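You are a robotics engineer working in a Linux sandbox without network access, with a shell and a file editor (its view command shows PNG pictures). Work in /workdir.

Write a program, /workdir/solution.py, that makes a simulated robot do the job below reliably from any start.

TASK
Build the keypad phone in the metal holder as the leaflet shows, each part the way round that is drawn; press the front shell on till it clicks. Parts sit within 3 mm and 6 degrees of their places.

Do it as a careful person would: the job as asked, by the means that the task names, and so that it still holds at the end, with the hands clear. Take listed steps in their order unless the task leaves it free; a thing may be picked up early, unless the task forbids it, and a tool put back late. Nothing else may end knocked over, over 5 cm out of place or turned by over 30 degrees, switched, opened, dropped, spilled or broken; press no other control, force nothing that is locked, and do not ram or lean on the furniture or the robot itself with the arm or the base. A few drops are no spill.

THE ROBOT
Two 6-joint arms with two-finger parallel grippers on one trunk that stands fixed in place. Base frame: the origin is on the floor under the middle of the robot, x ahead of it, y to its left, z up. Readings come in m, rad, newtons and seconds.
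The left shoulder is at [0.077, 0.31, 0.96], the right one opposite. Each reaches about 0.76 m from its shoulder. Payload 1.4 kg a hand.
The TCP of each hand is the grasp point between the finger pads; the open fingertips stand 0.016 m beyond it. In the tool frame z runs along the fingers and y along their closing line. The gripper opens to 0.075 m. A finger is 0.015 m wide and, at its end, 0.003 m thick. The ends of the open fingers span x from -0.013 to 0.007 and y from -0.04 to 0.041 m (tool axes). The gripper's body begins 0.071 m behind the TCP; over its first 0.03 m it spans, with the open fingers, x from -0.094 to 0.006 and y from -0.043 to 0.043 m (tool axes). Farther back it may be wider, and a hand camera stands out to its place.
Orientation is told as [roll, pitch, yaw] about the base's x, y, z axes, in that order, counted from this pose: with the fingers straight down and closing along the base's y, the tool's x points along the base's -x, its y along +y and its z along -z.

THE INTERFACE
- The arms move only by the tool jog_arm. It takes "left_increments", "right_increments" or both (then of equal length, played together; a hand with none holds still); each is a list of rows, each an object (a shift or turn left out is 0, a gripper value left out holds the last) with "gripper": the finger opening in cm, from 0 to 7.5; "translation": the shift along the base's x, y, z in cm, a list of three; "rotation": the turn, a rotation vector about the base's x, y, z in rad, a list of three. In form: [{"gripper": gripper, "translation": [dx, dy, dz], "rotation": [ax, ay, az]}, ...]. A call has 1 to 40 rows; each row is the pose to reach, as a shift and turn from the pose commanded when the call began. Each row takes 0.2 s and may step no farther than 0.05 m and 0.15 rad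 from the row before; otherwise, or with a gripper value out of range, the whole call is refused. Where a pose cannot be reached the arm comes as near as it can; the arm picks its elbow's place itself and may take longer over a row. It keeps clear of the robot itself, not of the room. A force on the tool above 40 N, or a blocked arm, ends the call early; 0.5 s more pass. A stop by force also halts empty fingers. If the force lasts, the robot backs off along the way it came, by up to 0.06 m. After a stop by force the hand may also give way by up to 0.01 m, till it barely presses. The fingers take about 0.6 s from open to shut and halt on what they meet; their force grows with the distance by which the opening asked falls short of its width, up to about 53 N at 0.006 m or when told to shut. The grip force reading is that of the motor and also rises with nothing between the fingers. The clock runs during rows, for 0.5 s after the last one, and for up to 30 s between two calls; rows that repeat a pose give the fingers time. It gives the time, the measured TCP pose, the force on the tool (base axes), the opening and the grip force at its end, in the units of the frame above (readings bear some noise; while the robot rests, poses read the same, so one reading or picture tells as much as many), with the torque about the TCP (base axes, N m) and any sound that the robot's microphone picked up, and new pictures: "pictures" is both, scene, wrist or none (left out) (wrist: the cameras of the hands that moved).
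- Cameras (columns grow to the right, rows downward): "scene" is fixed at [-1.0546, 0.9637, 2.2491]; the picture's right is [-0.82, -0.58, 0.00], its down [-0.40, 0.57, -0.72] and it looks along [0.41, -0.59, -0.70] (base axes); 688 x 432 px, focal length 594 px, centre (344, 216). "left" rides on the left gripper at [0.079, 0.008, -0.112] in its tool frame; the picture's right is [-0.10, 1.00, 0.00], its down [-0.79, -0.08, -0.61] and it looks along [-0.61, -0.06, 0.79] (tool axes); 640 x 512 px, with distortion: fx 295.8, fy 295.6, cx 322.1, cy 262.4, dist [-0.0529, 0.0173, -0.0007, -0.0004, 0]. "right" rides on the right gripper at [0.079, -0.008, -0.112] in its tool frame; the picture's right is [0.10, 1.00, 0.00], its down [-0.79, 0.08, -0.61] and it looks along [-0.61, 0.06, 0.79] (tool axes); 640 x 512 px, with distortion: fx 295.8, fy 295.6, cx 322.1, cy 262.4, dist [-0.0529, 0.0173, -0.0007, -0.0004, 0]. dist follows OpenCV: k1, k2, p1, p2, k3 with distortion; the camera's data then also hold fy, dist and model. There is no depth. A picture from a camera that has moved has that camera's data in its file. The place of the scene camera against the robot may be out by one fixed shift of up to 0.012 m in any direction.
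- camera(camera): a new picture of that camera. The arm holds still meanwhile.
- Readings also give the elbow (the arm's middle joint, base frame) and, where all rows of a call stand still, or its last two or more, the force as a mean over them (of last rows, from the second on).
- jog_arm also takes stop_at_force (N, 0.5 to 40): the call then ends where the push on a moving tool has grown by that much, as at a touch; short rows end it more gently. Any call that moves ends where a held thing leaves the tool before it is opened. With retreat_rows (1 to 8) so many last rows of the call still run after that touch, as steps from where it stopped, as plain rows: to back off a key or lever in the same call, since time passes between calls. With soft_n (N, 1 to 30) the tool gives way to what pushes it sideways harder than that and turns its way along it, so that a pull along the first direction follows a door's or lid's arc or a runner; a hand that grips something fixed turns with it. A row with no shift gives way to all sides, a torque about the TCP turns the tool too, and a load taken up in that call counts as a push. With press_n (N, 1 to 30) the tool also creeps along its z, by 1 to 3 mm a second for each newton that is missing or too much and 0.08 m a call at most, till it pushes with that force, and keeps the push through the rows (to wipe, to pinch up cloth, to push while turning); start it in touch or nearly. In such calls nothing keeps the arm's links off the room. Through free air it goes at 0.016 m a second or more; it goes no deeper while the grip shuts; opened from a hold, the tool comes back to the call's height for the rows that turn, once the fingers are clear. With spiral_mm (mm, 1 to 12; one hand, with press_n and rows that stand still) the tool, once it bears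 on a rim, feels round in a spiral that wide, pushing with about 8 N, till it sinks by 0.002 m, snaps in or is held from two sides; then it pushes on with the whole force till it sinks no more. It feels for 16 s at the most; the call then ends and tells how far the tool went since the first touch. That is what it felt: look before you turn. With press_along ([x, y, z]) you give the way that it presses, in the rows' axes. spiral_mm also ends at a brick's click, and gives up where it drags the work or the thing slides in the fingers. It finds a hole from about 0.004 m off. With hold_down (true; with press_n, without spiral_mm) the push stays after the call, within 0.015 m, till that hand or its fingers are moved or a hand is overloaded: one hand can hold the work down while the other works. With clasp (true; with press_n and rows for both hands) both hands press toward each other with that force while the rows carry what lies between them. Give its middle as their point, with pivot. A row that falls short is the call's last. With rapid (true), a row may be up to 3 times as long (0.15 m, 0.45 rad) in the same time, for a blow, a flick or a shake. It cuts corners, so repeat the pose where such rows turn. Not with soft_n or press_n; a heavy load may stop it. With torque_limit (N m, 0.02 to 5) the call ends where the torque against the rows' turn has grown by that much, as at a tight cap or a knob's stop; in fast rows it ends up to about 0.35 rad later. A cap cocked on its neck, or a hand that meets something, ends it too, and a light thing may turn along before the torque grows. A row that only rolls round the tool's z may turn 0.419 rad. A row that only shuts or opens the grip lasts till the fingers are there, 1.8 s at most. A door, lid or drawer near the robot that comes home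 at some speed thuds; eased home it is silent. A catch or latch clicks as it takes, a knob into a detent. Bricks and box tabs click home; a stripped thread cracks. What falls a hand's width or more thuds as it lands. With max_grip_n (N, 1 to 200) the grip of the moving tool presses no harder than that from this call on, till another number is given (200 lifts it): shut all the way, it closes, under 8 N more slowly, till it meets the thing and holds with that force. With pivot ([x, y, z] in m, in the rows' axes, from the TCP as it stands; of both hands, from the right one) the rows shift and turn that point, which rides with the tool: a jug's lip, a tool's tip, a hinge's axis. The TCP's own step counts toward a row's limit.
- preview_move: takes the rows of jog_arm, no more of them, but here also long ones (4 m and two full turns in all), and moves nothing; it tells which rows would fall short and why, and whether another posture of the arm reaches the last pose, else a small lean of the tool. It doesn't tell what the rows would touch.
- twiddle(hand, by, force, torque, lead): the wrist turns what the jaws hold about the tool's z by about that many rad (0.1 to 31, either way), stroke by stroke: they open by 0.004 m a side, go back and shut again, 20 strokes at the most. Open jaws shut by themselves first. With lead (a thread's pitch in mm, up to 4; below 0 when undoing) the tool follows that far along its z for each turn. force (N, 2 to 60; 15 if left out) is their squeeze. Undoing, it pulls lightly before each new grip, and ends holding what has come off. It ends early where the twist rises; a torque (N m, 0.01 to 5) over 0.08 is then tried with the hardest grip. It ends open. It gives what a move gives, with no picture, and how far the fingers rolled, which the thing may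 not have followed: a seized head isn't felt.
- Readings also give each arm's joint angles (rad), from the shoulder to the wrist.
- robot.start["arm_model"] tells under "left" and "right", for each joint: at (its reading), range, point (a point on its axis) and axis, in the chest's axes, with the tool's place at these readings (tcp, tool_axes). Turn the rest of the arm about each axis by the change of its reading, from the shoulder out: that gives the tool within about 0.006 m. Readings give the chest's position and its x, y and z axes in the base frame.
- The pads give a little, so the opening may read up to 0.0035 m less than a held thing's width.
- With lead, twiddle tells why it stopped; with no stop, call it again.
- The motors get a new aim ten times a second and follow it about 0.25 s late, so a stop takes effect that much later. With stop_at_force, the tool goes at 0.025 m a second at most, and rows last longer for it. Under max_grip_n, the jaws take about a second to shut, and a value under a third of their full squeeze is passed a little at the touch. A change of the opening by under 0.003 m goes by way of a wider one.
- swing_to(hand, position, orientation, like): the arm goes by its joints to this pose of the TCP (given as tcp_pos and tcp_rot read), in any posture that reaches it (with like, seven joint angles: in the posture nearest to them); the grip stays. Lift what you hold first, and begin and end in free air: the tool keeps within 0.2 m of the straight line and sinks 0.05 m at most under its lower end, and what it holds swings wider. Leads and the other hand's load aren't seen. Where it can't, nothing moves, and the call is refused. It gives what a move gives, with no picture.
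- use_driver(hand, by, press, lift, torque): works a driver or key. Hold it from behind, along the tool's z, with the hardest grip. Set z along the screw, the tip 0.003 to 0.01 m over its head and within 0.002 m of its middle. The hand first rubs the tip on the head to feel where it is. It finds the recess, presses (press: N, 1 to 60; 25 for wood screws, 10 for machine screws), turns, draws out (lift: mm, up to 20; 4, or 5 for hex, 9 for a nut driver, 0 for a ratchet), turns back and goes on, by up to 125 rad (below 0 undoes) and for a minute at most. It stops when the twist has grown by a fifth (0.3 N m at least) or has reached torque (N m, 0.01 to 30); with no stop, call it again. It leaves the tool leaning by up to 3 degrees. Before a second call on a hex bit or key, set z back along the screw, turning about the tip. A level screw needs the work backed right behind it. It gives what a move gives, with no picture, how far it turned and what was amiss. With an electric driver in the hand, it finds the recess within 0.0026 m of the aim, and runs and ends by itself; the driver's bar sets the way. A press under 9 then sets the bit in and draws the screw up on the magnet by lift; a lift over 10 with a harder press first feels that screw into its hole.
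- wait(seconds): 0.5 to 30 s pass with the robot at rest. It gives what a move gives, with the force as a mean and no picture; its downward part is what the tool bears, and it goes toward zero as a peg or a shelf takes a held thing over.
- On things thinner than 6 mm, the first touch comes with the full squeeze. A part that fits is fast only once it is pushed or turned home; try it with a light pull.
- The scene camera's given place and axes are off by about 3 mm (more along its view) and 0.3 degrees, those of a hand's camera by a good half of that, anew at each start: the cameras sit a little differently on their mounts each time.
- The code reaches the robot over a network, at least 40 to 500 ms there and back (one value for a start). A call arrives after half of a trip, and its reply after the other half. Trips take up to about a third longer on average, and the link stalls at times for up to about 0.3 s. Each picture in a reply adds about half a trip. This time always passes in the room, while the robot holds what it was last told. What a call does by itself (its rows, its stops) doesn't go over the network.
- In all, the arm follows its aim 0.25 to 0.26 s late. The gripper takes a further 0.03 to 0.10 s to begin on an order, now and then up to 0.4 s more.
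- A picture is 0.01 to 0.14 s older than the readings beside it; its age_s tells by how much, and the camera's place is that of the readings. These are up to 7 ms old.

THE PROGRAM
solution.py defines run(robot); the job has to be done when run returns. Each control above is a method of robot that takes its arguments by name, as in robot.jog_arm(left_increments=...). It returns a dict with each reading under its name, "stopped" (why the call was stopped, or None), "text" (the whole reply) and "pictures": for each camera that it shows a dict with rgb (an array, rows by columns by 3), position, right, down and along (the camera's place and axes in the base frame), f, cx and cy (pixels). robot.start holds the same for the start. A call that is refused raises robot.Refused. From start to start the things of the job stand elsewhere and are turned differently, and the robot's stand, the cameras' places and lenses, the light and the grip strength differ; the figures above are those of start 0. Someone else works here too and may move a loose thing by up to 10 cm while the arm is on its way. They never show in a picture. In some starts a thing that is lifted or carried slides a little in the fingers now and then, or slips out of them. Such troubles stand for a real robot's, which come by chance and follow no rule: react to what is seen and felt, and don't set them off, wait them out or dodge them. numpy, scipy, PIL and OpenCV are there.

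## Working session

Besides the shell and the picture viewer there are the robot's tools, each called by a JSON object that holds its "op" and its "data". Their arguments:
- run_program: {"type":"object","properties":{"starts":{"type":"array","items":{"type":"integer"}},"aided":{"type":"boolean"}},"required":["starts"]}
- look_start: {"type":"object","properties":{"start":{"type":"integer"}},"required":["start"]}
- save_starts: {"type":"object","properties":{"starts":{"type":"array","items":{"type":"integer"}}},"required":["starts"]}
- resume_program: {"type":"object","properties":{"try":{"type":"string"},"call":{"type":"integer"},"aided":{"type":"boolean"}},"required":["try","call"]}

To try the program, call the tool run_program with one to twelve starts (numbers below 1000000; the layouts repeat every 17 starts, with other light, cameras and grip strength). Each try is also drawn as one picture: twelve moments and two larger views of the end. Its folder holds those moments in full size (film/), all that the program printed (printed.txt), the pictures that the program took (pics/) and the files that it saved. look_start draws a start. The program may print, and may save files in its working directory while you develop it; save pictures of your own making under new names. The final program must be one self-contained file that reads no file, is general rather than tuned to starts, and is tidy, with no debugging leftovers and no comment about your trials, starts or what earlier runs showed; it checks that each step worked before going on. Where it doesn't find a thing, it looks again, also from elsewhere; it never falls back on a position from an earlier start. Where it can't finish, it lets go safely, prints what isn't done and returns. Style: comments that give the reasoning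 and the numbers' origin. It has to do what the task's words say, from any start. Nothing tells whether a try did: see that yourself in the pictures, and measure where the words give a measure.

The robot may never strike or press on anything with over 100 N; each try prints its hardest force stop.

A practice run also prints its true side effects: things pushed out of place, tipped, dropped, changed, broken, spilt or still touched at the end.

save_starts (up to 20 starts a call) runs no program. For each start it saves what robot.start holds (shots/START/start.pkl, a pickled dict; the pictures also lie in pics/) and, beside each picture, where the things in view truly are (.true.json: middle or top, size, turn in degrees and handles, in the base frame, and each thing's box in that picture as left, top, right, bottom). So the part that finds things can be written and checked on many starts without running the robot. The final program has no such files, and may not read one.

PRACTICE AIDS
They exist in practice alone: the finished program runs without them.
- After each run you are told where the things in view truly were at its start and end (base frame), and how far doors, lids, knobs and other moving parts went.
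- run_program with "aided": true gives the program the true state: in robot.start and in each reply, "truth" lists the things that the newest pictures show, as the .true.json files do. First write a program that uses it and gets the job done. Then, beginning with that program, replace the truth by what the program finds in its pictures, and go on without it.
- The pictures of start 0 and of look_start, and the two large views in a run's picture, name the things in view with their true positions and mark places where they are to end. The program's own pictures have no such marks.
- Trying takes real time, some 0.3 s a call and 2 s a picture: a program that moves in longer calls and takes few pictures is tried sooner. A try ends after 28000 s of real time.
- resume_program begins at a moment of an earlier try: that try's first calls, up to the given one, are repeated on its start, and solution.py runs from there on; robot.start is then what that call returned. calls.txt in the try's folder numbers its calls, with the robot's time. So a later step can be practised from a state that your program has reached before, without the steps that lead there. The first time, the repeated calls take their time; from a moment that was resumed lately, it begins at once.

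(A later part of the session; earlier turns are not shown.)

```bash
cd /workdir; cat src/g_job.py
```

```text
# --------------------------------------------------------------------------
# The job.
# --------------------------------------------------------------------------

GRIP_FORCE = 15          # N; the parts weigh a few grams
MOVED = spread(4, 1.5, 3, 7)             # how far a thing that was nudged is sought around its place
TIPPED = spread(2, 2, 18, 7)             # and a small part that may lean on its pocket's wall
PUSH = 4.0               # commanded beyond the seat; the arm gives about 1 mm for each newton
PEELS = 3                # tries at lifting a part off another that is caught in it
BAR = np.array([0, -1.0, 12.8])          # on the front shell, between its windows
SLID = np.diag([2.5, 0.3, 2.5, 0.03, 0.15, 0.03]) ** 2   # how a part can slide between the pads (tool axes)
SUNK = spread(0.3, 3, 0.8, 0.2)          # and its likeliest slide, straight down: a search that narrow is finer


class Setback(Failure):
    """A step went wrong in a way that another try can mend."""


def lay_out():
    """The holder, the mats, and the parts in the leaflet's order."""
    holder = Thing('holder', holder_shape(), PLATE, lying=(0.1, 0.05))
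    rear = Part('rear shell', rear_shape(), holder, (0, 0, 0), 4,
                [(0.6,), (1.4,), (6, 53, 50, 12), (6, -53, 50, 12)], lying=(6, 10))
    board = Part('main board', board_shape(), rear, (0, 0, 9.1), 3.1, [(-3,), (0.3,)])
    battery = Part('battery', battery_shape(), rear, (0, -24.05, 1.2), 3, [(2.9,), (3.6,)])
    torch = Part('torch', torch_shape(), rear, (0, 48.15, 1.2), 3, [(2.9,), (3.6,)])
    speaker = Part('loudspeaker', speaker_shape(), rear, (0, 14.1, 1.2), 3, [(2.9,), (3.6,)])
    motor = Part('motor', motor_shape(), rear, (9.5, 32.1, 1.2), 3, [(2.9,), (3.6,)])
    lens = Part('rear camera', lens_shape(), rear, (-9.5, 32.1, 1.2), 3, [(2.9,), (3.6,)])
    earpiece = Part('earpiece', earpiece_shape(), board, (0, 49.5, 1.25), 2.7, [(2.3,), (1.6,)])
    display = Part('display', display_shape(), board, (0, 20.3, 1.25), 2, [(1.1,), (1.9,)])
    keypad = Part('keypad', keypad_shape(), board, (0, -29, 1.25), 2, [(1.1,), (1.9,)])
    front = Part('front shell', front_shape(), rear, (0, 0, 4), 9, [(6,), (8.6,)], height=MAT + 2, lying=(5, 4))
    mats = []
    for name, length, homes in (
            ('left mat', 270, {rear: (50, -65), battery: (-45, -90), speaker: (-45, -10), lens: (-45, 45),
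                               motor: (-45, 100), torch: (40, 60)}),
            ('right mat', 290, {board: (-50, -80), display: (45, -100), earpiece: (45, -25), keypad: (45, 55),
                                front: (-50, 75)})):
        stands = [(*home, *(0.7 * part.shape.size[[1, 0] if part in (speaker, torch) else [0, 1]]))
                  for part, home in homes.items() if part is not front]
        mats.append(Thing(name, mat_shape(length, stands)))
        for part, home in homes.items():
            part.home = mats[-1], flat(*home, (MAT if part is front else STAND) - TABLE)
    crosswise = [flat(yaw=side * angle * DEGREE) for side in (-1, 1) for angle in (90, 78, 102, 66, 114)]
    rear.rests = [(holder, turn) for turn in crosswise]
    for part, stand in ((battery, battery), (display, display), (front, board), (board, board), (keypad, keypad)):
        part.rests = [(stand.home[0], stand.home[1] @ turn) for turn in crosswise]
    eighths = [k * math.pi / 4 for k in range(8)]
    for part in (earpiece, display, keypad):     # the board's stand is free by then, and both arms reach it
        part.rests += [(board.home[0], board.home[1] @ flat(yaw=yaw)) for yaw in eighths]
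    for part in (torch, speaker, motor, lens):
        part.pad = battery, (0, 8, 6.7)
    earpiece.pad = board, (0, 21, 1.25)
    for part in (torch, speaker, motor, lens, earpiece):
        part.rests += [(part.pad[0], flat(*part.pad[1], yaw)) for yaw in eighths]
    return holder, mats, [rear, battery, torch, speaker, motor, lens, board, earpiece, display, keypad, front]


class Job:
    def __init__(self, robot):
        self.robot = robot
        self.holder, self.mats, self.parts = lay_out()
        self.rear, self.motor, self.front = (self.parts[k] for k in (0, 4, -1))
        # Large things are sought first: they explain edges that small ones might be taken for.
        by_size = sorted(self.parts, key=lambda part: -norm(part.shape.size))
        self.world = World(robot, [self.holder] + by_size[:3] + self.mats + by_size[3:])
        self.busy = list(self.world.arms)        # the arms that are not parked
        self.hold = self.taken_from = None       # the last part's move, and where the part lay
        self.is_gauged = False                   # whether a touch has told how the part lies in the fingers
        self.unseen = 0                          # pictures in a row that did not show it there
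        self.peels, self.is_peeled = 0, False    # see peel()

    def park(self, arm):
        arm.go(hand_pose(280, -430 * arm.chain.mirror, 920), look=False)
        self.busy.remove(arm)

    def make_way(self, arm):
        for other in [other for other in self.busy if other is not arm]:
            self.park(other)

    def is_clear(self, arm, goal):
        self.make_way(arm)
        return arm.is_clear(goal)

    def go(self, arm, goal, opening=None):
        """Moves one arm, with the other out of its way, and looks."""
        self.make_way(arm)
        self.busy = [arm]
        arm.go(goal, opening)
        self.look(arm)
        self.note('go', twist(inv(arm.tool()[0]) @ goal)[:3] @ goal[:3, :3].T * -1)  #D

    def note(self, *words):  #D
        np.set_printoptions(precision=2, suppress=True, linewidth=200)  #D
        print(f'[{self.robot.n} {self.world.arm.reply["time"]:.0f}s {self.world.arm.side[0]}]', *words, '|', ' '.join(f'{t.name[:6]}:{t.fit.share:.2f}/{t.fit.cost:.0f}' for t in self.world.things if t.fit))  #D
#D
    def look(self, arm):
        self.world.look(arm)
        if arm.opening > 8 and not any(part.hand is arm for part in self.parts):
            self.world.calibrate()

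    # ---- finding ----

    def reach(self, point, tip, arm=None):
        """An arm and a pose, as upright as may be, that bring a point of the tool to a point in the room."""
        arms = [arm] if arm else sorted(self.world.arms, key=lambda arm: norm(point[:2] - arm.chain.points[0, :2]))
        for arm, lean in itertools.product(arms, LEANS):
            outward = point[:2] - arm.chain.points[0, :2]
            goal = hand_pose(*point, 0.6 * math.atan2(outward[1], outward[0]), lean) @ inv(flat(*tip))
            joints = arm.chain.inverse(arm.rough_reading(goal))
            if arm.chain.slack(joints) > 0.1 and joints[2] > 0.6 and self.is_clear(arm, goal):
                return arm, goal
        return None, None

    def view(self, point, distance, arm=None, ahead=0):
        """Looks at a point along the fingers, or with the hand so far ahead of it; False if no arm gets there."""
        arm, goal = self.reach(point, (ahead, 0, distance), arm)
        if arm:
            self.go(arm, goal, 75)
        return arm is not None

    def is_free(self, pose):
        """Whether a thing that is sought can lie at a pose."""
        return not any(norm((self.world.pose(other) - pose)[:2, 3]) < 5 for other in self.parts
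                       if other.known and other.fit and other.shape.is_small)

    def notice(self):
        """Seeks all that is still unknown in the newest picture."""
        for thing in self.world.things:
            if not thing.known and thing not in self.mats:
                self.world.seek(thing, self.is_free)
                if not thing.known: continue  #D
                self.note('found', thing.name, self.world.pose(thing)[:3, 3], round(yaw_of(self.world.pose(thing)) / DEGREE, 1), round(tilt_of(self.world.pose(thing)) / DEGREE, 1), thing.fit.shares)  #D
        for mat in self.mats:
            if not mat.known:
                self.place_mat(mat)

    def place_mat(self, mat):
        """A mat's few edges are easily mistaken, so it is placed by three or more parts on its stands."""
        poses = {part: self.world.pose(part) for part in self.parts if part.known and part.home[0] is mat}
        best, agreeing = None, []
        for a, b in itertools.combinations(poses, 2):
            way, plan = (complex(*change[:2, 3]) for change in (poses[b] - poses[a], b.home[1] - a.home[1]))
            pose = flat(*poses[a][:2, 3], TABLE, np.angle(way / plan)) @ flat(*-a.home[1][:2, 3])
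            on_stands = [part for part in poses if norm((pose @ part.home[1] - poses[part])[:2, 3]) < 8]
            if len(on_stands) > len(agreeing):
                best, agreeing = pose, on_stands
        if len(agreeing) > 2:
            self.world.kalman.reset(mat.estimate, best, spread(15, 0.1, 0.05, 10))
            mat.known = True
            for part in agreeing:
                place = part.home[1] @ flat(yaw=yaw_of(inv(best) @ poses[part]))
                self.world.pin(part, mat, place, spread(2, 50, 50, 50))
            self.note('found', mat.name, self.world.pose(mat)[:3, 3], round(yaw_of(self.world.pose(mat)) / DEGREE, 1), [p.name for p in agreeing])  #D

    def find(self, thing, around):
        """Looks over the bench, outward from a point, from high up and then from nearer."""
        grid = [np.array([x, y, STAND]) for x in (270, 380, 490, 590) for y in range(-280, 321, 150)]
        grid.sort(key=lambda point: norm(point - around))
        views = [(around, 130), (around, 65)] + [(point, 130) for point in grid[:4]]
        views += [(point, 65) for point in grid[:6]] + [(point, 110) for point in grid[4:]]
        for point, distance in views:
            if not thing.known and self.view(point, distance):
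                self.notice()
        if not thing.known:
            raise Failure(f'the {thing.name} is nowhere to be seen')

    def survey(self):
        """Each arm learns its errors at the holder, then looks over its mat."""
        self.find(self.holder, np.array([430, 30, STAND]))
        for arm in sorted(self.world.arms, key=lambda arm: arm not in self.busy):
            for ahead, aside in ((0, 0), (-70, 140), (50, 140)):
                if self.view(self.world.pose(self.holder)[:3, 3] + [ahead, -aside * arm.chain.mirror, 0], 130, arm):
                    self.notice()
        for mat, aside in zip(self.mats, (170, -170)):       # they lie on either side of the holder
            with contextlib.suppress(Failure):
                self.find(mat, self.world.pose(self.holder)[:3, 3] + [0, aside, 0])
        for part in self.parts:
            mat, home = part.home
            if mat.known:
                stand = (self.world.pose(mat) @ home)[:3, 3]
                # Things get moved by 10 cm at most: what was found farther off is in doubt.
                part.known &= part is self.rear or norm(self.world.pose(part)[:3, 3] - stand) < 130
                if not part.known and self.view(stand, 65):
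                    self.notice()

    # ---- moving a part ----

    def lying(self, part):
        """A loose part's pose. A tilt within the fit's errors is taken for none."""
        pose = self.world.pose(part)
        return levelled(pose) if tilt_of(pose) < 3 * DEGREE else pose

    def confirm(self, part):
        """Makes sure that the newest picture shows a loose part where it is thought to be."""
        if not part.fit and not self.world.retrace(part, (MOVED, TIPPED) if part.shape.is_small else (MOVED,)):
            part.known = False
            self.notice()
            raise Setback(f'the {part.name} is not where it was')

    def holds(self, part):
        """The fingers shut all the way when a part slips out."""
        return part.hand is not None and part.hand.opening > 0.5 * min(part.shape.size[:2])

    def confirm_held(self, part):
        """Makes sure that the part is in the hand, and measures it anew if it has slid."""
        if not self.holds(part):
            raise Setback(f'the {part.name} has slipped out')
        share = part.fit.share if part.fit and part.fit.cost < 14 else 0
        into_part = adjoint(inv(part.estimate.value))
        # It counts as slid only if it fits clearly better elsewhere.
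        if share < 0.8 and self.world.retrace(part, (into_part @ SLID @ into_part.T, SUNK), max(0.62, share + 0.18)):
            self.is_gauged = False
            self.note('slid', twist(self.hold.grip.pose @ part.estimate.value), share)  #D
        self.unseen = 0 if part.fit else self.unseen + 1
        if not part.fit: self.note('unseen')  #D
        if self.unseen > 2:
            raise Setback(f'the {part.name} is not to be seen in the fingers')

    def pick(self, part, move):
        arm, grip, world = move.arm, move.grip, self.world
        opening = min(75, grip.width + 2 * move.gaps[0])
        planned = self.lying(part)
        self.go(arm, raised(planned @ grip.pose, 50), max(opening, 40))
        self.confirm(part)
        mat, home = part.home
        if part is self.rear:
            self.notice()        # it may lie across another part
        elif part.shape.is_small and mat.known:
            # Pictures leave a small part's height in doubt by 2 mm; the stand under it does not.
            offset = inv(world.pose(mat) @ home) @ world.pose(part)
            if norm(offset[:3, 3]) < 7 and offset[2, 3] > -4:
                self.note('stand', offset[:3, 3])  #D
                world.pin(part, mat, home @ flat(*offset[:2, 3], 0, yaw_of(offset)), spread(50, 0.1, 0.3, 50))
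        if np.abs(mapped(planned, part.shape.corners) - mapped(self.lying(part), part.shape.corners)).max() > 8:
            raise Setback(f'the {part.name} has moved')

        def off_grip():
            """How far the fingertips are from the grip: along the pads, across them, and up."""
            goal = self.lying(part) @ grip.pose
            miss = mapped(arm.tool()[0], FINGERTIP) - mapped(goal, FINGERTIP)
            return np.abs(miss @ flat(yaw=yaw_of(goal))[:3, :3])

        def approach(height):
            self.go(arm, raised(self.lying(part) @ grip.pose, height), opening)
            self.confirm(part)
            return off_grip()

        hover = part.shape.size[2] - grip.tip + 3 + max(part.shape.size) / 2 * math.sin(tilt_of(self.lying(part)))
        approach(hover + 6)
        for _ in range(4):
            miss = approach(hover)
            self.note('hover', miss)  #D
            if miss[0] < 2.5 and miss[1] < 0.5 * move.gaps[0]:
                break
        for attempt in range(9):
            miss = approach(0)
            self.note('down', miss)  #D
            if (miss < np.array([1.3, 1.0, 0.5]) * (1 + 0.15 * attempt)).all():
                arm.grip(0, max_grip_n=GRIP_FORCE)
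                self.note('crept', off_grip())  #D
                if off_grip()[2] < 1.1 + 0.06 * attempt + (part.shape.size[0] > 40):    # the arm may have crept meanwhile
                    break
                arm.grip(opening)
                world.kalman.loosen(part.estimate, spread(1, 0.2, 1, 3))
< truncated lines 269-298 >
...der):
        """Lifts a part off another, whose ribs may be caught in it.

        It is rolled about its long edge, which meanwhile holds the other down.
        Each new try rolls farther and presses harder.
        """
        arm, world = part.hand, self.world
        side = np.sign((inv(world.pose(part)) @ world.pose(under))[0, 3])
        edge = inv(arm.tool()[0]) @ world.pose(part) @ flat(side * part.shape.size[0] / 2)
        angle, push = min(14 + 3 * self.peels, 20) * DEGREE, min(6 + 3 * self.peels, 12)
        self.peels += 1
        stages = [(0, 0), (0, -push), (angle / 2, -push), (angle, -push), (angle, 16), (0, 28)]
        path = [raised(arm.command @ edge @ motion([0, 0, 0, 0, side * roll, 0]) @ inv(edge), height)
                for a, b in itertools.pairwise(stages) for roll, height in np.linspace(a, b, 7)[1:]]
        arm.follow(path, look=True)
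        self.look(arm)
        self.confirm_held(part)
        if not under.fit and not world.track(under, MOVED):
            under.known = False
            raise Setback(f'the {under.name} has come up with the {part.name}')
        self.is_peeled = True

    def offsets(self, part, base, place):
        """Where the corners of the part's underside are, from their places."""
        corners = part.shape.corners
        return mapped(inv(self.world.pose(base) @ place) @ self.world.pose(part), corners) - corners

    def miss(self, part, move):
        """How far the held part's worst corner is aside of its place, and how high the part is."""
        self.confirm_held(part)
        slide = twist(move.grip.pose @ part.estimate.value)
        if move.seating and (norm(slide[:3]) > 5 or norm(slide[3:]) > 12 * DEGREE):
            raise Setback(f'the {part.name} has slid in the fingers')
        offsets = self.offsets(part, move.base, move.place)
        self.note('at', offsets.mean(0), norm(offsets[:, :2], axis=1).max().round(2), np.sqrt(np.diag(self.world.kalman.doubt(self.world.relative(self.world.locate(move.base), part)[1]))[:3]), move.arm.reply[move.arm.side + '_ft_force'])  #D
        return norm(offsets[:, :2], axis=1).max(), offsets[:, 2].mean()

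    def carry(self, part, move, height):
        """Brings the held part to a height over its place."""
        self.go(move.arm, raised(self.world.pose(move.base) @ move.place @ inv(part.estimate.value), height))
        return self.miss(part, move)

    def touch_down(self, part, move):
        """Brings the held part down on a stand or a pad.

        One picture cannot tell a small part's distance from the camera; the
        height of what it touches does.
        """
        self.carry(part, move, 15)
        for attempt in range(8):
            aside, height = self.carry(part, move, 3)
            # A stand is 0.7 times as wide as its part; a pad is wider than it.
            tolerance = 4 if move.base in self.parts else (0.15 + 0.01 * attempt) * min(*part.shape.size[:2], 15) + 0.3
            if aside < tolerance:
                move.arm.sink(height + PUSH + 1)
                self.look(move.arm)
                self.confirm_held(part)
                heights = self.offsets(part, move.base, move.place)[:, 2]
                self.note('TOUCH', heights, move.arm.reply[move.arm.side + '_ft_force'])  #D
                # Its lowest corner touches; as the arm is soft, a tilted part is turned half way back.
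                self.world.pin(part, move.base, raised(move.place, np.ptp(heights) / 4), spread(50, 0.15, 50, 50))
                self.is_gauged = True
                if self.miss(part, move)[0] < 1.3 * tolerance:
                    return
        raise Setback(f'the {part.name} does not come down where it should')

    def insert(self, part, move):
        """Sets the held part into its seat. Each try begins above the guides."""
        arm, world = move.arm, self.world

        def is_down(limit):
            world.kalman.loosen(move.base.estimate, spread(0.08, 0.01, 0.01, 0.05))     # it has play too
            self.look(arm)
            if part is self.front and self.has_clicked():
                return True
            aside, height = self.miss(part, move)
            return height < limit and aside < 1

        hover, has_risen = part.entry + 1.5, False
        if not part.pad:
            self.carry(part, move, hover + 16)
            self.carry(part, move, hover + 4)
        for attempt in range(12):
            if part.pad and not self.is_gauged:
                self.touch_down(part, move.onto(*part.pad))
                self.note('tips', mapped(inv(part.estimate.value), FINGERTIP)[2].round(2), move.grip.tip)  #D
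                # Fingertips that reach this far down would land on the pocket's walls.
                if mapped(inv(part.estimate.value), FINGERTIP)[2] < part.entry - 1.7:
                    self.release(part, GAPS[1])
                    raise Setback(f'the {part.name} sits too deep in the fingers')
                self.carry(part, move, hover + 5)
            aside, height = self.carry(part, move, hover)
            if not part.fit and not has_risen:       # if it has slid, that may show against another ground
                has_risen = True
                self.carry(part, move, hover + 16)
                continue
            if aside > 0.6 + 0.06 * attempt or (part.pad and not self.is_gauged):
                continue
            arm.sink(height + (2 * PUSH if part is self.front else PUSH))
            self.note('sunk')  #D
            if is_down(1.0):
                return
            offset = world.pose(move.base)[:3, :3] @ move.place[:3, :3] @ self.offsets(part, move.base, move.place).mean(0)
            if norm(offset[:2]) < 1.8:
                arm.rub(-np.r_[offset[:2], 2])
                self.note('rubbed')  #D
                # Below the chamfer, what holds it up is the fingertips: it will drop the rest.
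                if is_down(np.clip(part.entry - 1.3, 1, 3)):
                    return
        raise Setback(f'the {part.name} does not go into its place')

    def release(self, part, gap):
        """Opens the fingers by a gap and draws them straight up."""
        arm = part.hand
        self.world.hand_over(part, None)
        arm.grip(arm.opening + 0.5 + 2 * gap)        # the pads had given by 0.5 mm
        self.world.kalman.loosen(part.estimate, spread(0.5, 0.6, 2, 1.5))
        arm.follow(arm.rise(25), look=True)
        self.look(arm)

    def seat_near(self, part):
        """Of the seats that are the same to a part, the one it is nearest to; and its corners' offsets."""
        return min(((seat, self.offsets(part, part.parent, seat)) for seat in part.seats), key=lambda pair: norm(pair[1]))

    def check_seat(self, part):
        """Looks at a part that was put in from more nearly above: one view cannot tell high from near."""
        world = self.world
        self.view(world.pose(part)[:3, 3], 45, world.arm, ahead=30)
        self.confirm(part)
        seat, offsets = self.seat_near(part)
        self.note('SEAT', part.name, offsets.mean(0), norm(offsets[:, :2], axis=1).max().round(2), offsets[:, 2])  #D
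        # A part that hangs on a guide is nearly that high there; the front shell may still ride on
        # its catches. What comes out alike again and again is a bias of the pictures, so the limits
        # grow, though not to the 3 mm that the task allows.
        slack = 0.3 * min(part.checks, 3)
        part.checks += 1
        height = 1.45 if part.shape.is_small or part.entry < 3 else 1.85
        if (norm(offsets[:, :2], axis=1).max() > 1.6 + slack
                or offsets[:, 2].max() > (3.5 if part is self.front else height + slack)):
            return False
        # From here on it is a landmark for its base, within the pocket's play.
        size = norm(part.shape.size[:2])
        world.kalman.loosen(part.estimate, spread(0.1, 0.2, 20 / size, 10 / size))
        world.pin(part, part.parent, seat, spread(0.3, 2 if part is self.front else 0.2, 15 / size, 40 / size))
        return True

    def way_back(self, part):
        """The move that lays the held part down again: on its pad, where it lay, or from the phone onto its stand."""
        if part.pad:
            return self.hold.onto(*part.pad) if self.hold.seating else self.hold
        arm, grip, gap = self.hold.arm, self.hold.grip, self.hold.gaps[0]
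        place = inv(self.world.pose(self.holder)) @ self.taken_from
        mat, home = part.home
        if mat.known and part is not self.rear and (np.abs(place[:2, 3]) < self.rear.shape.size[:2] / 2).all():
            places = [home @ flat(yaw=quarter * math.pi / 2) for quarter in range(4)]
            for move in Planner(self.world, part).moves(self.taken_from, mat, places, False):
                if move.arm is arm and move.grip is grip:
                    return move
        return Move(arm, grip, (gap, gap), self.holder, place, False, 0)

    def recover(self, part):
        """After a setback: what is still held is laid down again, and the hand goes up."""
        arm = part.hand or self.world.arm
        if self.holds(part):
            back = self.way_back(part)
            with contextlib.suppress(Setback, Stopped):
                self.touch_down(part, back)
                return self.release(part, back.gaps[1])
            # Failing that, the tool goes to where it would be with the part as it was taken.
            with contextlib.suppress(Stopped):
                for height in (15, 5, 1) if self.holds(part) else ():
                    self.go(arm, raised(self.world.pose(back.base) @ back.place @ back.grip.pose, height))
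        if part.hand:
            self.release(part, 2.5)
        elif arm.reading[2, 3] < TRANSIT:
            arm.follow(arm.rise(25), look=True)
            self.look(arm)

    def advance(self, part):
        """Takes a part one move further: onto a stand for a new grip, or into its seat."""
        if self.peels == PEELS and not self.is_peeled:
            raise Failure(f'the {part.name} is jammed in the part under it, and is left rather than forced')
        mat, home = part.home
        if part is self.motor and mat.known:         # it is round, but laid out square to its mat
            self.world.turn(part, yaw_of(inv(self.world.pose(part)) @ self.world.pose(mat)))
        move = Planner(self.world, part).plan(self.lying(part), self.is_clear)
        if move is None:
            part.known = False
            raise Setback(f'no grip on the {part.name} takes it to its seat')
        self.note('PLAN', part.name, move.arm.side, 'lean', round(move.grip.lean / DEGREE), 'tip', move.grip.tip, 'width', move.grip.width, 'gaps', move.gaps, 'to', move.base.name, round(yaw_of(move.place) / DEGREE), 'yaw', round(move.arm.chain.heading(self.lying(part) @ move.grip.pose)[1] / DEGREE), 'cost', round(move.cost, 1))  #D
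        move.grip.cost += 0.7        # should this fail, other grips get their turn
        self.pick(part, move)
        if move.seating:
            self.insert(part, move)
        else:
            self.touch_down(part, move)
        self.release(part, move.gaps[1])

    def has_clicked(self):
        return any(arm.clicked for arm in self.world.arms)

    def install(self, part):
        for arm in self.world.arms:
            arm.clicked = False
        for _ in range(14):
            try:
                mat, home = part.home
                self.find(part, self.world.pose(part)[:3, 3] if part.estimate.value[2, 3] else
                          (self.world.pose(mat) @ home)[:3, 3])
                # A front shell that has clicked must not be lifted: the whole phone would come along.
                is_caught = part is self.front and self.has_clicked()
                if is_caught or np.abs(self.seat_near(part)[1]).max() < 4:
                    if self.check_seat(part) or is_caught:
                        part.installed = True
                        return
                    print(f'Trying again: the {part.name} is not down in its seat.')
                self.advance(part)
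            except (Setback, Stopped) as setback:
                print(f'Trying again: {setback}.')
                self.setbacks = getattr(self, 'setbacks', 0) + 1  #D
                if self.setbacks > LIMIT: raise Failure('too many setbacks')  #D
                self.recover(part)
        raise Failure(f'the {part.name} could not be fitted')

    def snap(self):
        """Unless it clicked when it was pushed on, presses the front shell with the shut fingertips."""
        world, front = self.world, self.front
        if self.has_clicked():
            return
        arm, goal = self.reach(mapped(world.pose(front), BAR), FINGERTIP)
        if arm is None:
            raise Failure('the front shell is out of reach')
        hold = inv(world.pose(front)) @ goal
        for depth in (12, 22, 32):       # each mm gives 0.5 to 1 N
            for height in (25, 8, 3, 3, 3, 3):
                self.go(arm, raised(world.pose(front) @ hold, height), 0)
                self.confirm(front)
                miss = mapped(inv(world.pose(front)) @ arm.tool()[0], FINGERTIP) - BAR
                self.note('over', miss)  #D
                if height == 3 and norm(miss[:2]) < 2:
                    break
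            arm.sink(miss[2] + depth)
            self.note('PRESS', depth, arm.clicked, arm.reply[arm.side + '_ft_force'], mapped(inv(world.pose(front)) @ arm.tool()[0], FINGERTIP) - BAR)  #D
            world.kalman.loosen(front.estimate, spread(0.3, 1.5, 1, 0.3))
            arm.follow(arm.rise(25), look=True)
            self.look(arm)
            self.note('after', twist(inv(world.pose(front.parent) @ front.seats[0]) @ world.pose(front)))  #D
            if self.has_clicked():
                return
        raise Failure('the front shell does not click')

    def withdraw(self):
        """Lays down what is still held and takes the hands away."""
        steps = [functools.partial(self.recover, part) for part in self.parts if part.hand]
        for step in steps + [functools.partial(self.park, arm) for arm in self.busy]:
            try:
                step()
            except (Failure, self.robot.Refused) as failure:
                print(f'While withdrawing: {failure}.')


def run(robot):
    job = Job(robot)
    job = restore(job)  #D
    if job.holder.known: job.survey = lambda: None  #D
    try:
        job.survey()
        for part in job.parts:
            if part.installed: continue  #D
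            checkpoint(job, part.name)  #D
            job.install(part)
        checkpoint(job, 'press')  #D
        job.snap()
        print('The phone is built, and its front shell has clicked on.')
    except (Failure, robot.Refused) as failure:
        undone = [f'fitting the {part.name}' for part in job.parts if not part.installed]
        print(f'Giving up: {failure}. Not done: {", ".join(undone + ["pressing the front shell on"])}.')
    finally:
        job.withdraw()
```

```bash
cd /workdir; sed -n 265,300p src/g_job.py; cat src/a_geometry.py
```

```text
                if off_grip()[2] < 1.1 + 0.06 * attempt + (part.shape.size[0] > 40):    # the arm may have crept meanwhile
                    break
                arm.grip(opening)
                world.kalman.loosen(part.estimate, spread(1, 0.2, 1, 3))
        else:
            raise Setback(f'the fingers do not get down around the {part.name}')
        self.hold, self.taken_from, self.is_gauged, self.unseen = move, self.lying(part), False, 0
        world.hand_over(part, arm)
        part.lying = 6, 12       # from now on it may end up askew
        self.note('shut', round(arm.opening, 2), grip.width, arm.reply[arm.side + '_finger_force'])  #D
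        if not grip.width - 4.5 < arm.opening < grip.width + 2.5:
            self.release(part, 4)
            raise Setback(f'the fingers did not close on the {part.name}')
        world.centre(part, grip.pose)
        before = part.estimate.value  #D
        under = self.lying_under(part) if part is self.rear and not self.is_peeled else None
        if under:
            self.peel(part, under)
        else:
            arm.follow(arm.rise(22), look=True)
            self.look(arm)
            self.confirm_held(part)
        self.note('lifted', round(arm.opening, 2), twist(inv(grip.pose) @ inv(part.estimate.value)), twist(inv(before) @ part.estimate.value))  #D

    def lying_under(self, part):
        """Another part that this one lies across, or None."""
        for other in self.parts:
            if other.known and other is not part:
                points = mapped(inv(self.world.pose(part)) @ self.world.pose(other), other.shape.points)
                if (np.abs(points[:, :2]) < part.shape.size[:2] / 2).all(1).any():
                    return other
        return None

    def peel(self, part, under):
        """Lifts a part off another, whose ribs may be caught in it.

"""Assemble the keypad phone in its holder.

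The arms are read to a few millimetres and degrees, but the pockets leave 0.3 mm
of play and about 1 mm of chamfer. So every part is steered by sight: edge models
of all things are fitted to the hand cameras' pictures, one Kalman filter holds
the things' poses together with the arms' errors, and each approach is repeated
until the picture shows that it is right. Lengths are in mm, angles in rad.
"""
import contextlib
import functools
import itertools
import math

import cv2
import numpy as np
from scipy.spatial import ConvexHull
from scipy.spatial.transform import Rotation

inv = np.linalg.inv
norm = np.linalg.norm
DEGREE = math.pi / 180


class Failure(Exception):
    """A step could not be done."""


# --------------------------------------------------------------------------
# Poses are 4 x 4 matrices. A small change of one is a twist (shift, turn) in
# its own axes.
# --------------------------------------------------------------------------

def motion(change):
    pose = np.eye(4)
    pose[:3, :3] = cv2.Rodrigues(np.array(change[3:], float))[0]
    pose[:3, 3] = change[:3]
    return pose


def twist(pose):
    return np.r_[pose[:3, 3], Rotation.from_matrix(pose[:3, :3]).as_rotvec()]


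def flat(x=0.0, y=0.0, z=0.0, yaw=0.0):
    return motion([x, y, z, 0, 0, yaw])


def yaw_of(pose):
    return math.atan2(pose[1, 0], pose[0, 0])


def tilt_of(pose):
    return math.acos(min(1.0, pose[2, 2]))


def levelled(pose):
    return flat(*pose[:3, 3], yaw_of(pose))


def raised(pose, height):
    return flat(z=height) @ pose


def mapped(pose, points):
    return points @ pose[:3, :3].T + pose[:3, 3]


def adjoint(pose):
    """Takes twists from the axes of the pose into the axes it is given in."""
    turn = pose[:3, :3]
    return np.block([[turn, np.cross(pose[:3, 3], turn.T).T], [np.zeros((3, 3)), turn]])


def spread(across, up, tilt, yaw):
    """Covariance of a pose from standard deviations in mm and degrees."""
    return np.diag(np.r_[across, across, up, np.array([tilt, tilt, yaw]) * DEGREE] ** 2)


def rectangle(x, y, width, length, radius=0.0):
    """Outline with rounded corners, anticlockwise from the lower right."""
    points = []
    for k, (sx, sy) in enumerate(((1, -1), (1, 1), (-1, 1), (-1, -1))):
        for angle in (np.linspace(0, 90, 5 if radius else 1) + 90 * (k - 1)) * DEGREE:
            points.append((x + sx * (width / 2 - radius) + radius * math.cos(angle),
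                           y + sy * (length / 2 - radius) + radius * math.sin(angle)))
    return np.array(points)


def circle(x, y, radius, sides):
    """Polygon whose sides touch the circle."""
    angles = np.arange(sides) * 2 * math.pi / sides
    return [x, y] + radius / math.cos(math.pi / sides) * np.c_[np.cos(angles), np.sin(angles)]


def convex(points):
    """A convex solid, as rows (normal, offset) that are negative inside."""
    return np.unique(ConvexHull(points).equations.round(6), axis=0)


def prism(outline, bottom, top):
    return convex([(*point, z) for point in outline for z in (bottom, top)])


def hidden(solids, eye, points, margin):
    """Which points lie behind one of the solids, grown by the margin."""
    result = np.zeros(len(points), bool)
    for solid in solids:
        closing = (points - eye) @ solid[:, :3].T
        closing[closing == 0] = 1e-9
        crossing = (margin - solid[:, 3] - solid[:, :3] @ eye) / closing
        enters = np.where(closing < 0, crossing, 0).max(1)
        leaves = np.where(closing > 0, crossing, 1).min(1)
        result |= enters < np.minimum(leaves, 1)
    return result
```

```bash
cd /workdir; cat src/d_arm.py
```

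```text
# --------------------------------------------------------------------------
# One Kalman filter for all poses and for the arms' errors.
# --------------------------------------------------------------------------

class Estimate:
    """A pose or a list of numbers, and its slot in the filter."""

    def __init__(self, value, slot):
        self.value, self.slot = value, slot

    def nudge(self, change):
        self.value = self.value @ motion(change) if self.value.ndim == 2 else self.value + change


class Filter:
    def __init__(self):
        self.covariance = np.zeros((0, 0))
        self.estimates = []

    def add(self, value, covariance):
        size = len(self.covariance)
        estimate = Estimate(value, slice(size, size + len(covariance)))
        self.covariance = np.pad(self.covariance, (0, len(covariance)))
        self.loosen(estimate, covariance)
        self.estimates.append(estimate)
        return estimate

    def rows(self, estimate, block=np.eye(6)):
        rows = np.zeros((len(block), len(self.covariance)))
        rows[:, estimate.slot] = block
        return rows

    def doubt(self, rows):
        return rows @ self.covariance @ rows.T

    def loosen(self, estimate, covariance):
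        self.covariance[estimate.slot, estimate.slot] += covariance

    def recast(self, estimate, value, rows):
        """Gives the estimate a new value whose error follows from the old errors by rows."""
        estimate.value = value
        self.covariance[estimate.slot] = rows @ self.covariance
        self.covariance[:, estimate.slot] = self.covariance @ rows.T

    def reset(self, estimate, value, covariance):
        self.recast(estimate, value, 0 * self.rows(estimate))
        self.loosen(estimate, covariance)

    def update(self, predict, measured, weights, pull):
        """Takes in normal equations for a twist from a measured pose.

        predict() gives that pose as the estimates have it, and its rows.
        """
        total = np.zeros(len(self.covariance))
        for _ in range(3):
            pose, rows = predict()
            gain = self.covariance @ rows.T @ inv(np.eye(6) + weights @ self.doubt(rows))
            change = gain @ (pull + weights @ (twist(inv(pose) @ measured) + rows @ total)) - total
            total += change
            for estimate in self.estimates:
                estimate.nudge(change[estimate.slot])
        self.covariance -= gain @ weights @ rows @ self.covariance
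        self.covariance = (self.covariance + self.covariance.T) / 2


# --------------------------------------------------------------------------
# The arms.
# --------------------------------------------------------------------------

FINGERS_DOWN = np.diag([-1.0, 1.0, -1.0, 1.0])
TRANSIT = 812.0          # TCP height at which a held part clears all things by 15 mm
# Friction holds a joint until its command is this far off (rad, from moving each
# joint to and fro). It lands to some 0.6 mm only if it always comes from the same
# side, so every move ends with a glide down, in which each joint first backs off
# by twice its dead band and its backlash.
DEAD_BAND = np.array([0.0025, 0.009, 0.002, 0.005, 0.004, 0.0035])
BACK_OFF = np.array([0.014, 0.026, 0.010, 0.015, 0.014, 0.012])
GLIDE = 15.0             # as commanded; the dead bands take about half of it
EASING = (1, 0.72, 0.5, 0.32, 0.19, 0.1, 0.04, 0.01, 0)
# The readings are off by joint offsets, by bending under the arm's weight and by
# offsets of the shoulder and of the tool, which has most of the 2 to 6 degrees.
ARM_ERRORS = np.diag([0.012] * 9 + [4] * 3 + [0.006] * 3 + [5] * 3 + [0.05] * 3) ** 2
# What the smooth error model leaves unexplained: a part that changes over some
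# 60 mm of way, and the backlash, which is new after every move.
WARP = spread(0.8, 0.8, 0.2, 0.2)
WOBBLE = spread(0.4, 0.35, 0.07, 0.07)


class Stopped(Failure):
    """A move was not made, or ended early."""


class Chain:
    """Kinematics from the robot's own arm model."""

    def __init__(self, start, side):
        model, moving = start['arm_model'][side], [0, 1, 3, 4, 5, 6]
        chest = np.array(start['chest position'])
        self.mirror = 1 if side == 'right' else -1
        self.at, self.limits, self.axes = (np.array(model[key])[moving] for key in ('at', 'range', 'axis'))
        self.axes /= norm(self.axes, axis=1, keepdims=True)
        self.points = 1000 * (np.array(model['point'])[moving] + chest)
        self.tool = flat(*1000 * (model['tcp'] + chest))
        self.tool[:3, :3] = Rotation.from_matrix(np.transpose(model['tool_axes'])).as_matrix()
        self.wrist = mapped(inv(self.tool), self.points[3])
        self.span = norm(np.diff(self.points[1:4], axis=0), axis=1).sum()

    def forward(self, joints):
        """The tool's pose, and its twist for a turn of each joint."""
        pose, points, axes = np.eye(4), [], []
        for point, axis, angle in zip(self.points, self.axes, joints - self.at):
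            points.append(mapped(pose, point))
            axes.append(pose[:3, :3] @ axis)
            turn = motion(np.r_[0, 0, 0, axis * angle])
            turn[:3, 3] = point - turn[:3, :3] @ point
            pose = pose @ turn
        pose = pose @ self.tool
        shifts = np.cross(axes, pose[:3, 3] - np.array(points))
        return pose, np.hstack([shifts @ pose[:3, :3], np.array(axes) @ pose[:3, :3]]).T

    def heading(self, pose):
        """Bearing of the arm, and the hand's yaw counted on from it without a jump."""
        outward = mapped(pose, self.wrist) - self.points[0]
        bearing = math.atan2(outward[1], outward[0])
        return bearing, bearing + math.remainder(math.atan2(-pose[0, 1], pose[1, 1]) - bearing, math.tau)

    def inverse(self, pose):
        """Joint angles for a pose with the fingers downward; None if it is out of reach."""
        bearing, yaw = self.heading(pose)
        if abs(yaw - bearing) > 2.3 or norm(mapped(pose, self.wrist) - self.points[1]) > self.span + 45:
            return None
        joints = np.array([self.mirror * bearing, 0.6, 1.4, 0.9, 1.57, self.mirror * (bearing - yaw)])
        for _ in range(16):
            reached, rates = self.forward(joints)
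            error = twist(inv(reached) @ pose)
            if np.abs(error).max() < 1e-4:
                return joints
            step = np.linalg.solve(rates.T @ rates + 1e-7 * np.eye(6), rates.T @ error)
            joints += step * min(1, 0.5 / np.abs(step).max())
            if joints[2] < 0.03:
                break
        return None

    def slack(self, joints):
        """How far the nearest joint is from its limit."""
        if joints is None:
            return -1.0
        return min((joints - self.limits[:, 0]).min(), (self.limits[:, 1] - joints).min())


class Arm:
    def __init__(self, robot, side, kalman):
        self.robot, self.side, self.kalman = robot, side, kalman
        self.chain = Chain(robot.start, side)
        self.reading = self.read(robot.start)
        self.opening = 1000 * robot.start[side + '_grip_width']
        self.command = self.reading
        self.sag = np.zeros(6)       # command less reading in the middle of the dead bands
        self.landings = 0
        self.reply = robot.start
        self.clicked = False         # whether a catch was heard during a move
        self.errors = kalman.add(np.zeros(len(ARM_ERRORS)), ARM_ERRORS)
        self.warp, self.wobble = kalman.add(np.zeros(6), WARP), kalman.add(np.zeros(6), WOBBLE)
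        data = robot.start['pictures'][side]
        camera = flat(*1000 * np.array(data['position']))
        camera[:3, :3] = Rotation.from_matrix(np.c_[data['right'], data['down'], data['along']]).as_matrix()
        self.mount = kalman.add(inv(self.reading) @ camera, spread(2, 2, 0.2, 0.2))     # as the maker tells
        self.effects = self.error_effects(self.reading)

    def read(self, reply):
        pose = flat(*1000 * np.array(reply[self.side + '_tcp_pos']))
        pose[:3, :3] = Rotation.from_euler('xyz', reply[self.side + '_tcp_rot']).as_matrix()
        return pose @ FINGERS_DOWN

    def joints(self, pose):
        joints = self.chain.inverse(pose)
        if joints is None:
            raise Stopped(f'the {self.side} arm cannot reach')
        return joints

    def error_effects(self, pose):
        """Twist of the tool for each of the arm's errors."""
        rates = self.chain.forward(self.joints(pose))[1]
        levers = (pose[:3, :3] @ rates[:3, 1:4])[2] / 400     # weight's lever about the pitch joints
        shoulder = adjoint(inv(pose) @ flat(*self.chain.points[0]))
        return np.hstack([rates, rates[:, 1:4] * levers, shoulder, np.eye(6)])

    def tool(self):
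        """Where the tool truly is, and the filter's rows for that."""
        rows = self.kalman.rows
        pose = self.reading @ motion(self.effects @ self.errors.value + self.warp.value + self.wobble.value)
        return pose, rows(self.errors, self.effects) + rows(self.warp) + rows(self.wobble)

    def camera(self):
        pose, rows = self.tool()
        return pose @ self.mount.value, adjoint(inv(self.mount.value)) @ rows + self.kalman.rows(self.mount)

    def memory(self, pose):
        """The share of the warp that stays on the way to a reading."""
        way = twist(inv(self.reading) @ pose)
        return math.exp(-((norm(way[:3]) + 100 * norm(way[3:]) + 5) / 60) ** 2)

    def rough_reading(self, goal):
        """The reading at a goal, with the errors taken to be the same as here."""
        return goal @ inv(motion(self.effects @ self.errors.value))

    def reading_for(self, goal):
        """What will be read when the tool truly is at the goal."""
        pose = self.rough_reading(goal)
        error = self.error_effects(pose) @ self.errors.value + self.memory(pose) * self.warp.value
        return goal @ inv(motion(error))

    def row(self, pose):
        return {'translation': ((pose - self.command)[:3, 3] / 10).tolist(),
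                'rotation': twist(pose @ inv(self.command))[3:].tolist()}

    def is_clear(self, goal):
        """Asks the robot whether the hand keeps clear of its body at and above a goal."""
        if self.chain.inverse(self.rough_reading(goal)) is None:
            return False
        reading = self.reading_for(goal)
        path = self.line(self.command, raised(reading, 55), coarse=4)
        path.append(flat(-6, 0, -6) @ reading)       # commands lie that far from readings
        reply = self.robot.preview_move(**{self.side + '_increments': list(map(self.row, path))})
        return 'every row is in reach' in reply['text']

    def follow(self, path, opening=None, look=False, wobble=2.0, **options):
        """Sends a list of commanded poses, one a row. Wobble is a multiple of a landing's."""
        while path:
            # A call has 40 rows at most, and its rotation vectors must not flip at pi.
            rows = list(itertools.takewhile(lambda row: norm(row['rotation']) < 2.5, map(self.row, path[:40])))
            if opening is not None:
                rows = [dict(row, gripper=float(np.clip(opening / 10, 0, 7.5))) for row in rows]
            end, path = path[len(rows) - 1], path[len(rows):]
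            if look and not path:
                options['pictures'] = 'wrist'
            self.reply = self.robot.jog_arm(**{self.side + '_increments': rows}, **options)
            self.clicked |= 'snap' in self.reply['text'] or 'click' in self.reply['text']
            reading = self.read(self.reply)
            keep = self.memory(reading)
            self.kalman.recast(self.warp, keep * self.warp.value, keep * self.kalman.rows(self.warp))
            self.kalman.loosen(self.warp, (1 - keep ** 2) * WARP)
            if wobble:
                self.kalman.reset(self.wobble, np.zeros(6), wobble ** 2 * WOBBLE)
            self.reading, self.effects = reading, self.error_effects(reading)
            self.opening = 1000 * self.reply[self.side + '_grip_width']
            self.command = end
            if self.reply['stopped'] or 'out of reach' in self.reply['text']:
                self.command, self.landings = self.biased(reading, np.zeros(6)), 0
                raise Stopped(self.reply['stopped'] or f'the {self.side} arm fell short')

    def biased(self, reading, sides):
        """The command that leaves the arm at a reading, its joints coming from these sides."""
        return self.chain.forward(self.joints(reading) + self.sag + sides * DEAD_BAND)[0]

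    def sinking(self, pose):
        """Joint turns for each mm straight down."""
        rates = self.chain.forward(self.joints(pose))[1]
        return np.linalg.solve(rates, np.r_[-pose[2, :3], 0, 0, 0])

    def line(self, start, end, stride=26.0, coarse=1):
        """Rows from pose to pose that start and end softly and keep a held part level."""
        swing = self.chain.heading(end)[1] - self.chain.heading(start)[1]
        rest = twist(inv(start) @ flat(yaw=-swing) @ end)[3:]
        way = end[:3, 3] - start[:3, 3]
        # The fastest row is 1.5 times the mean, and must stay under 50 mm and 0.15 rad.
        count = math.ceil(max(norm(way) / stride, (abs(swing) + norm(rest)) / 0.09, 1) / coarse)
        path = []
        for k in np.arange(1, count + 1) / count:
            share = k * k * (3 - 2 * k)
            pose = flat(yaw=share * swing) @ start @ motion(np.r_[0, 0, 0, share * rest])
            pose[:3, 3] = start[:3, 3] + share * way
            path.append(pose)
        return path

    def rise(self, height):
        """Rows straight up. The first takes up the dead bands, or the tool would swerve."""
        sinking = self.sinking(self.reading)
        start = self.biased(self.reading, -np.sign(sinking) * (np.abs(sinking) > 1e-4))
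        first = min(height, 12.0)
        path = [start] + self.line(start, raised(start, first), 4)
        return path + (self.line(path[-1], raised(start, height)) if height > first else [])

    def go(self, goal, opening=None, look=True):
        """Brings the tool truly to the goal: by the transit height if it is far."""
        reading = self.reading_for(goal)
        sinking = self.sinking(reading)
        # The joints that going down does not move get fixed sides.
        sides = np.where(np.abs(sinking) > 1e-4, np.sign(sinking), [1, 1, 1, 1, -1, 1])
        joints = self.joints(reading) + self.sag + sides * DEAD_BAND
        aside = sides * np.maximum(0, BACK_OFF - GLIDE * np.abs(sinking))     # is made up early
        glide = [self.chain.forward(joints - share * GLIDE * sinking - share ** 2 * aside)[0] for share in EASING]
        way = reading - self.reading
        far = norm(way[:2, 3]) > 20 or norm(way[:3, :3]) > 0.35
        lift = TRANSIT - self.reading[2, 3] if far else min(way[2, 3] + GLIDE / 2, 25)
        path = self.rise(lift) if lift > 1 else [self.command]
        if far:
            path += self.line(path[-1], raised(glide[0], max(0, TRANSIT - GLIDE / 2 - reading[2, 3])))
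        self.follow(path + self.line(path[-1], glide[0]) + glide, opening, look, wobble=1)
        # How far the command was ahead tells the sag: a mean over the last few landings hereabouts.
        self.landings = min(3, 1 + self.landings * math.exp(-norm(way[:, 3]) / 40 - 3 * norm(way[:3, :3])))
        ahead = joints - self.joints(self.reading) - sides * DEAD_BAND
        sag = np.clip(ahead, -0.04, 0.04)
        self.sag += (sag - self.sag) / self.landings
        # More than that is no sag: the robot has shifted its command, as it does at a stop.
        self.command = self.chain.forward(joints - ahead + sag)[0]

    def sink(self, depth):
        """Goes on straight down after go(), with no joint turning back, and looks."""
        self.follow([raised(self.command, depth * (share - 1)) for share in EASING[1:]], look=True)

    def rub(self, shift):
        """Shifts the command while circling it, which frees a part that sticks on a chamfer."""
        self.follow([flat(*shift * min(1, k / 6)) @ flat(yaw=k) @ flat(2.5 * math.sin(math.pi * k / 16))
                     @ flat(yaw=-k) @ self.command for k in range(1, 17)], look=True)

    def grip(self, opening, **options):
        """Works the fingers.

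        Their shaking lets the arm creep toward its command, so that is first
        taken half way back. All the way, and a stretched arm would jump up.
        """
        rest = self.command @ motion(0.55 * twist(inv(self.command) @ self.biased(self.reading, np.zeros(6))))
        self.follow(self.line(self.command, rest, 3), wobble=0)
        self.follow([rest] * 2, opening, wobble=0, **options)
```

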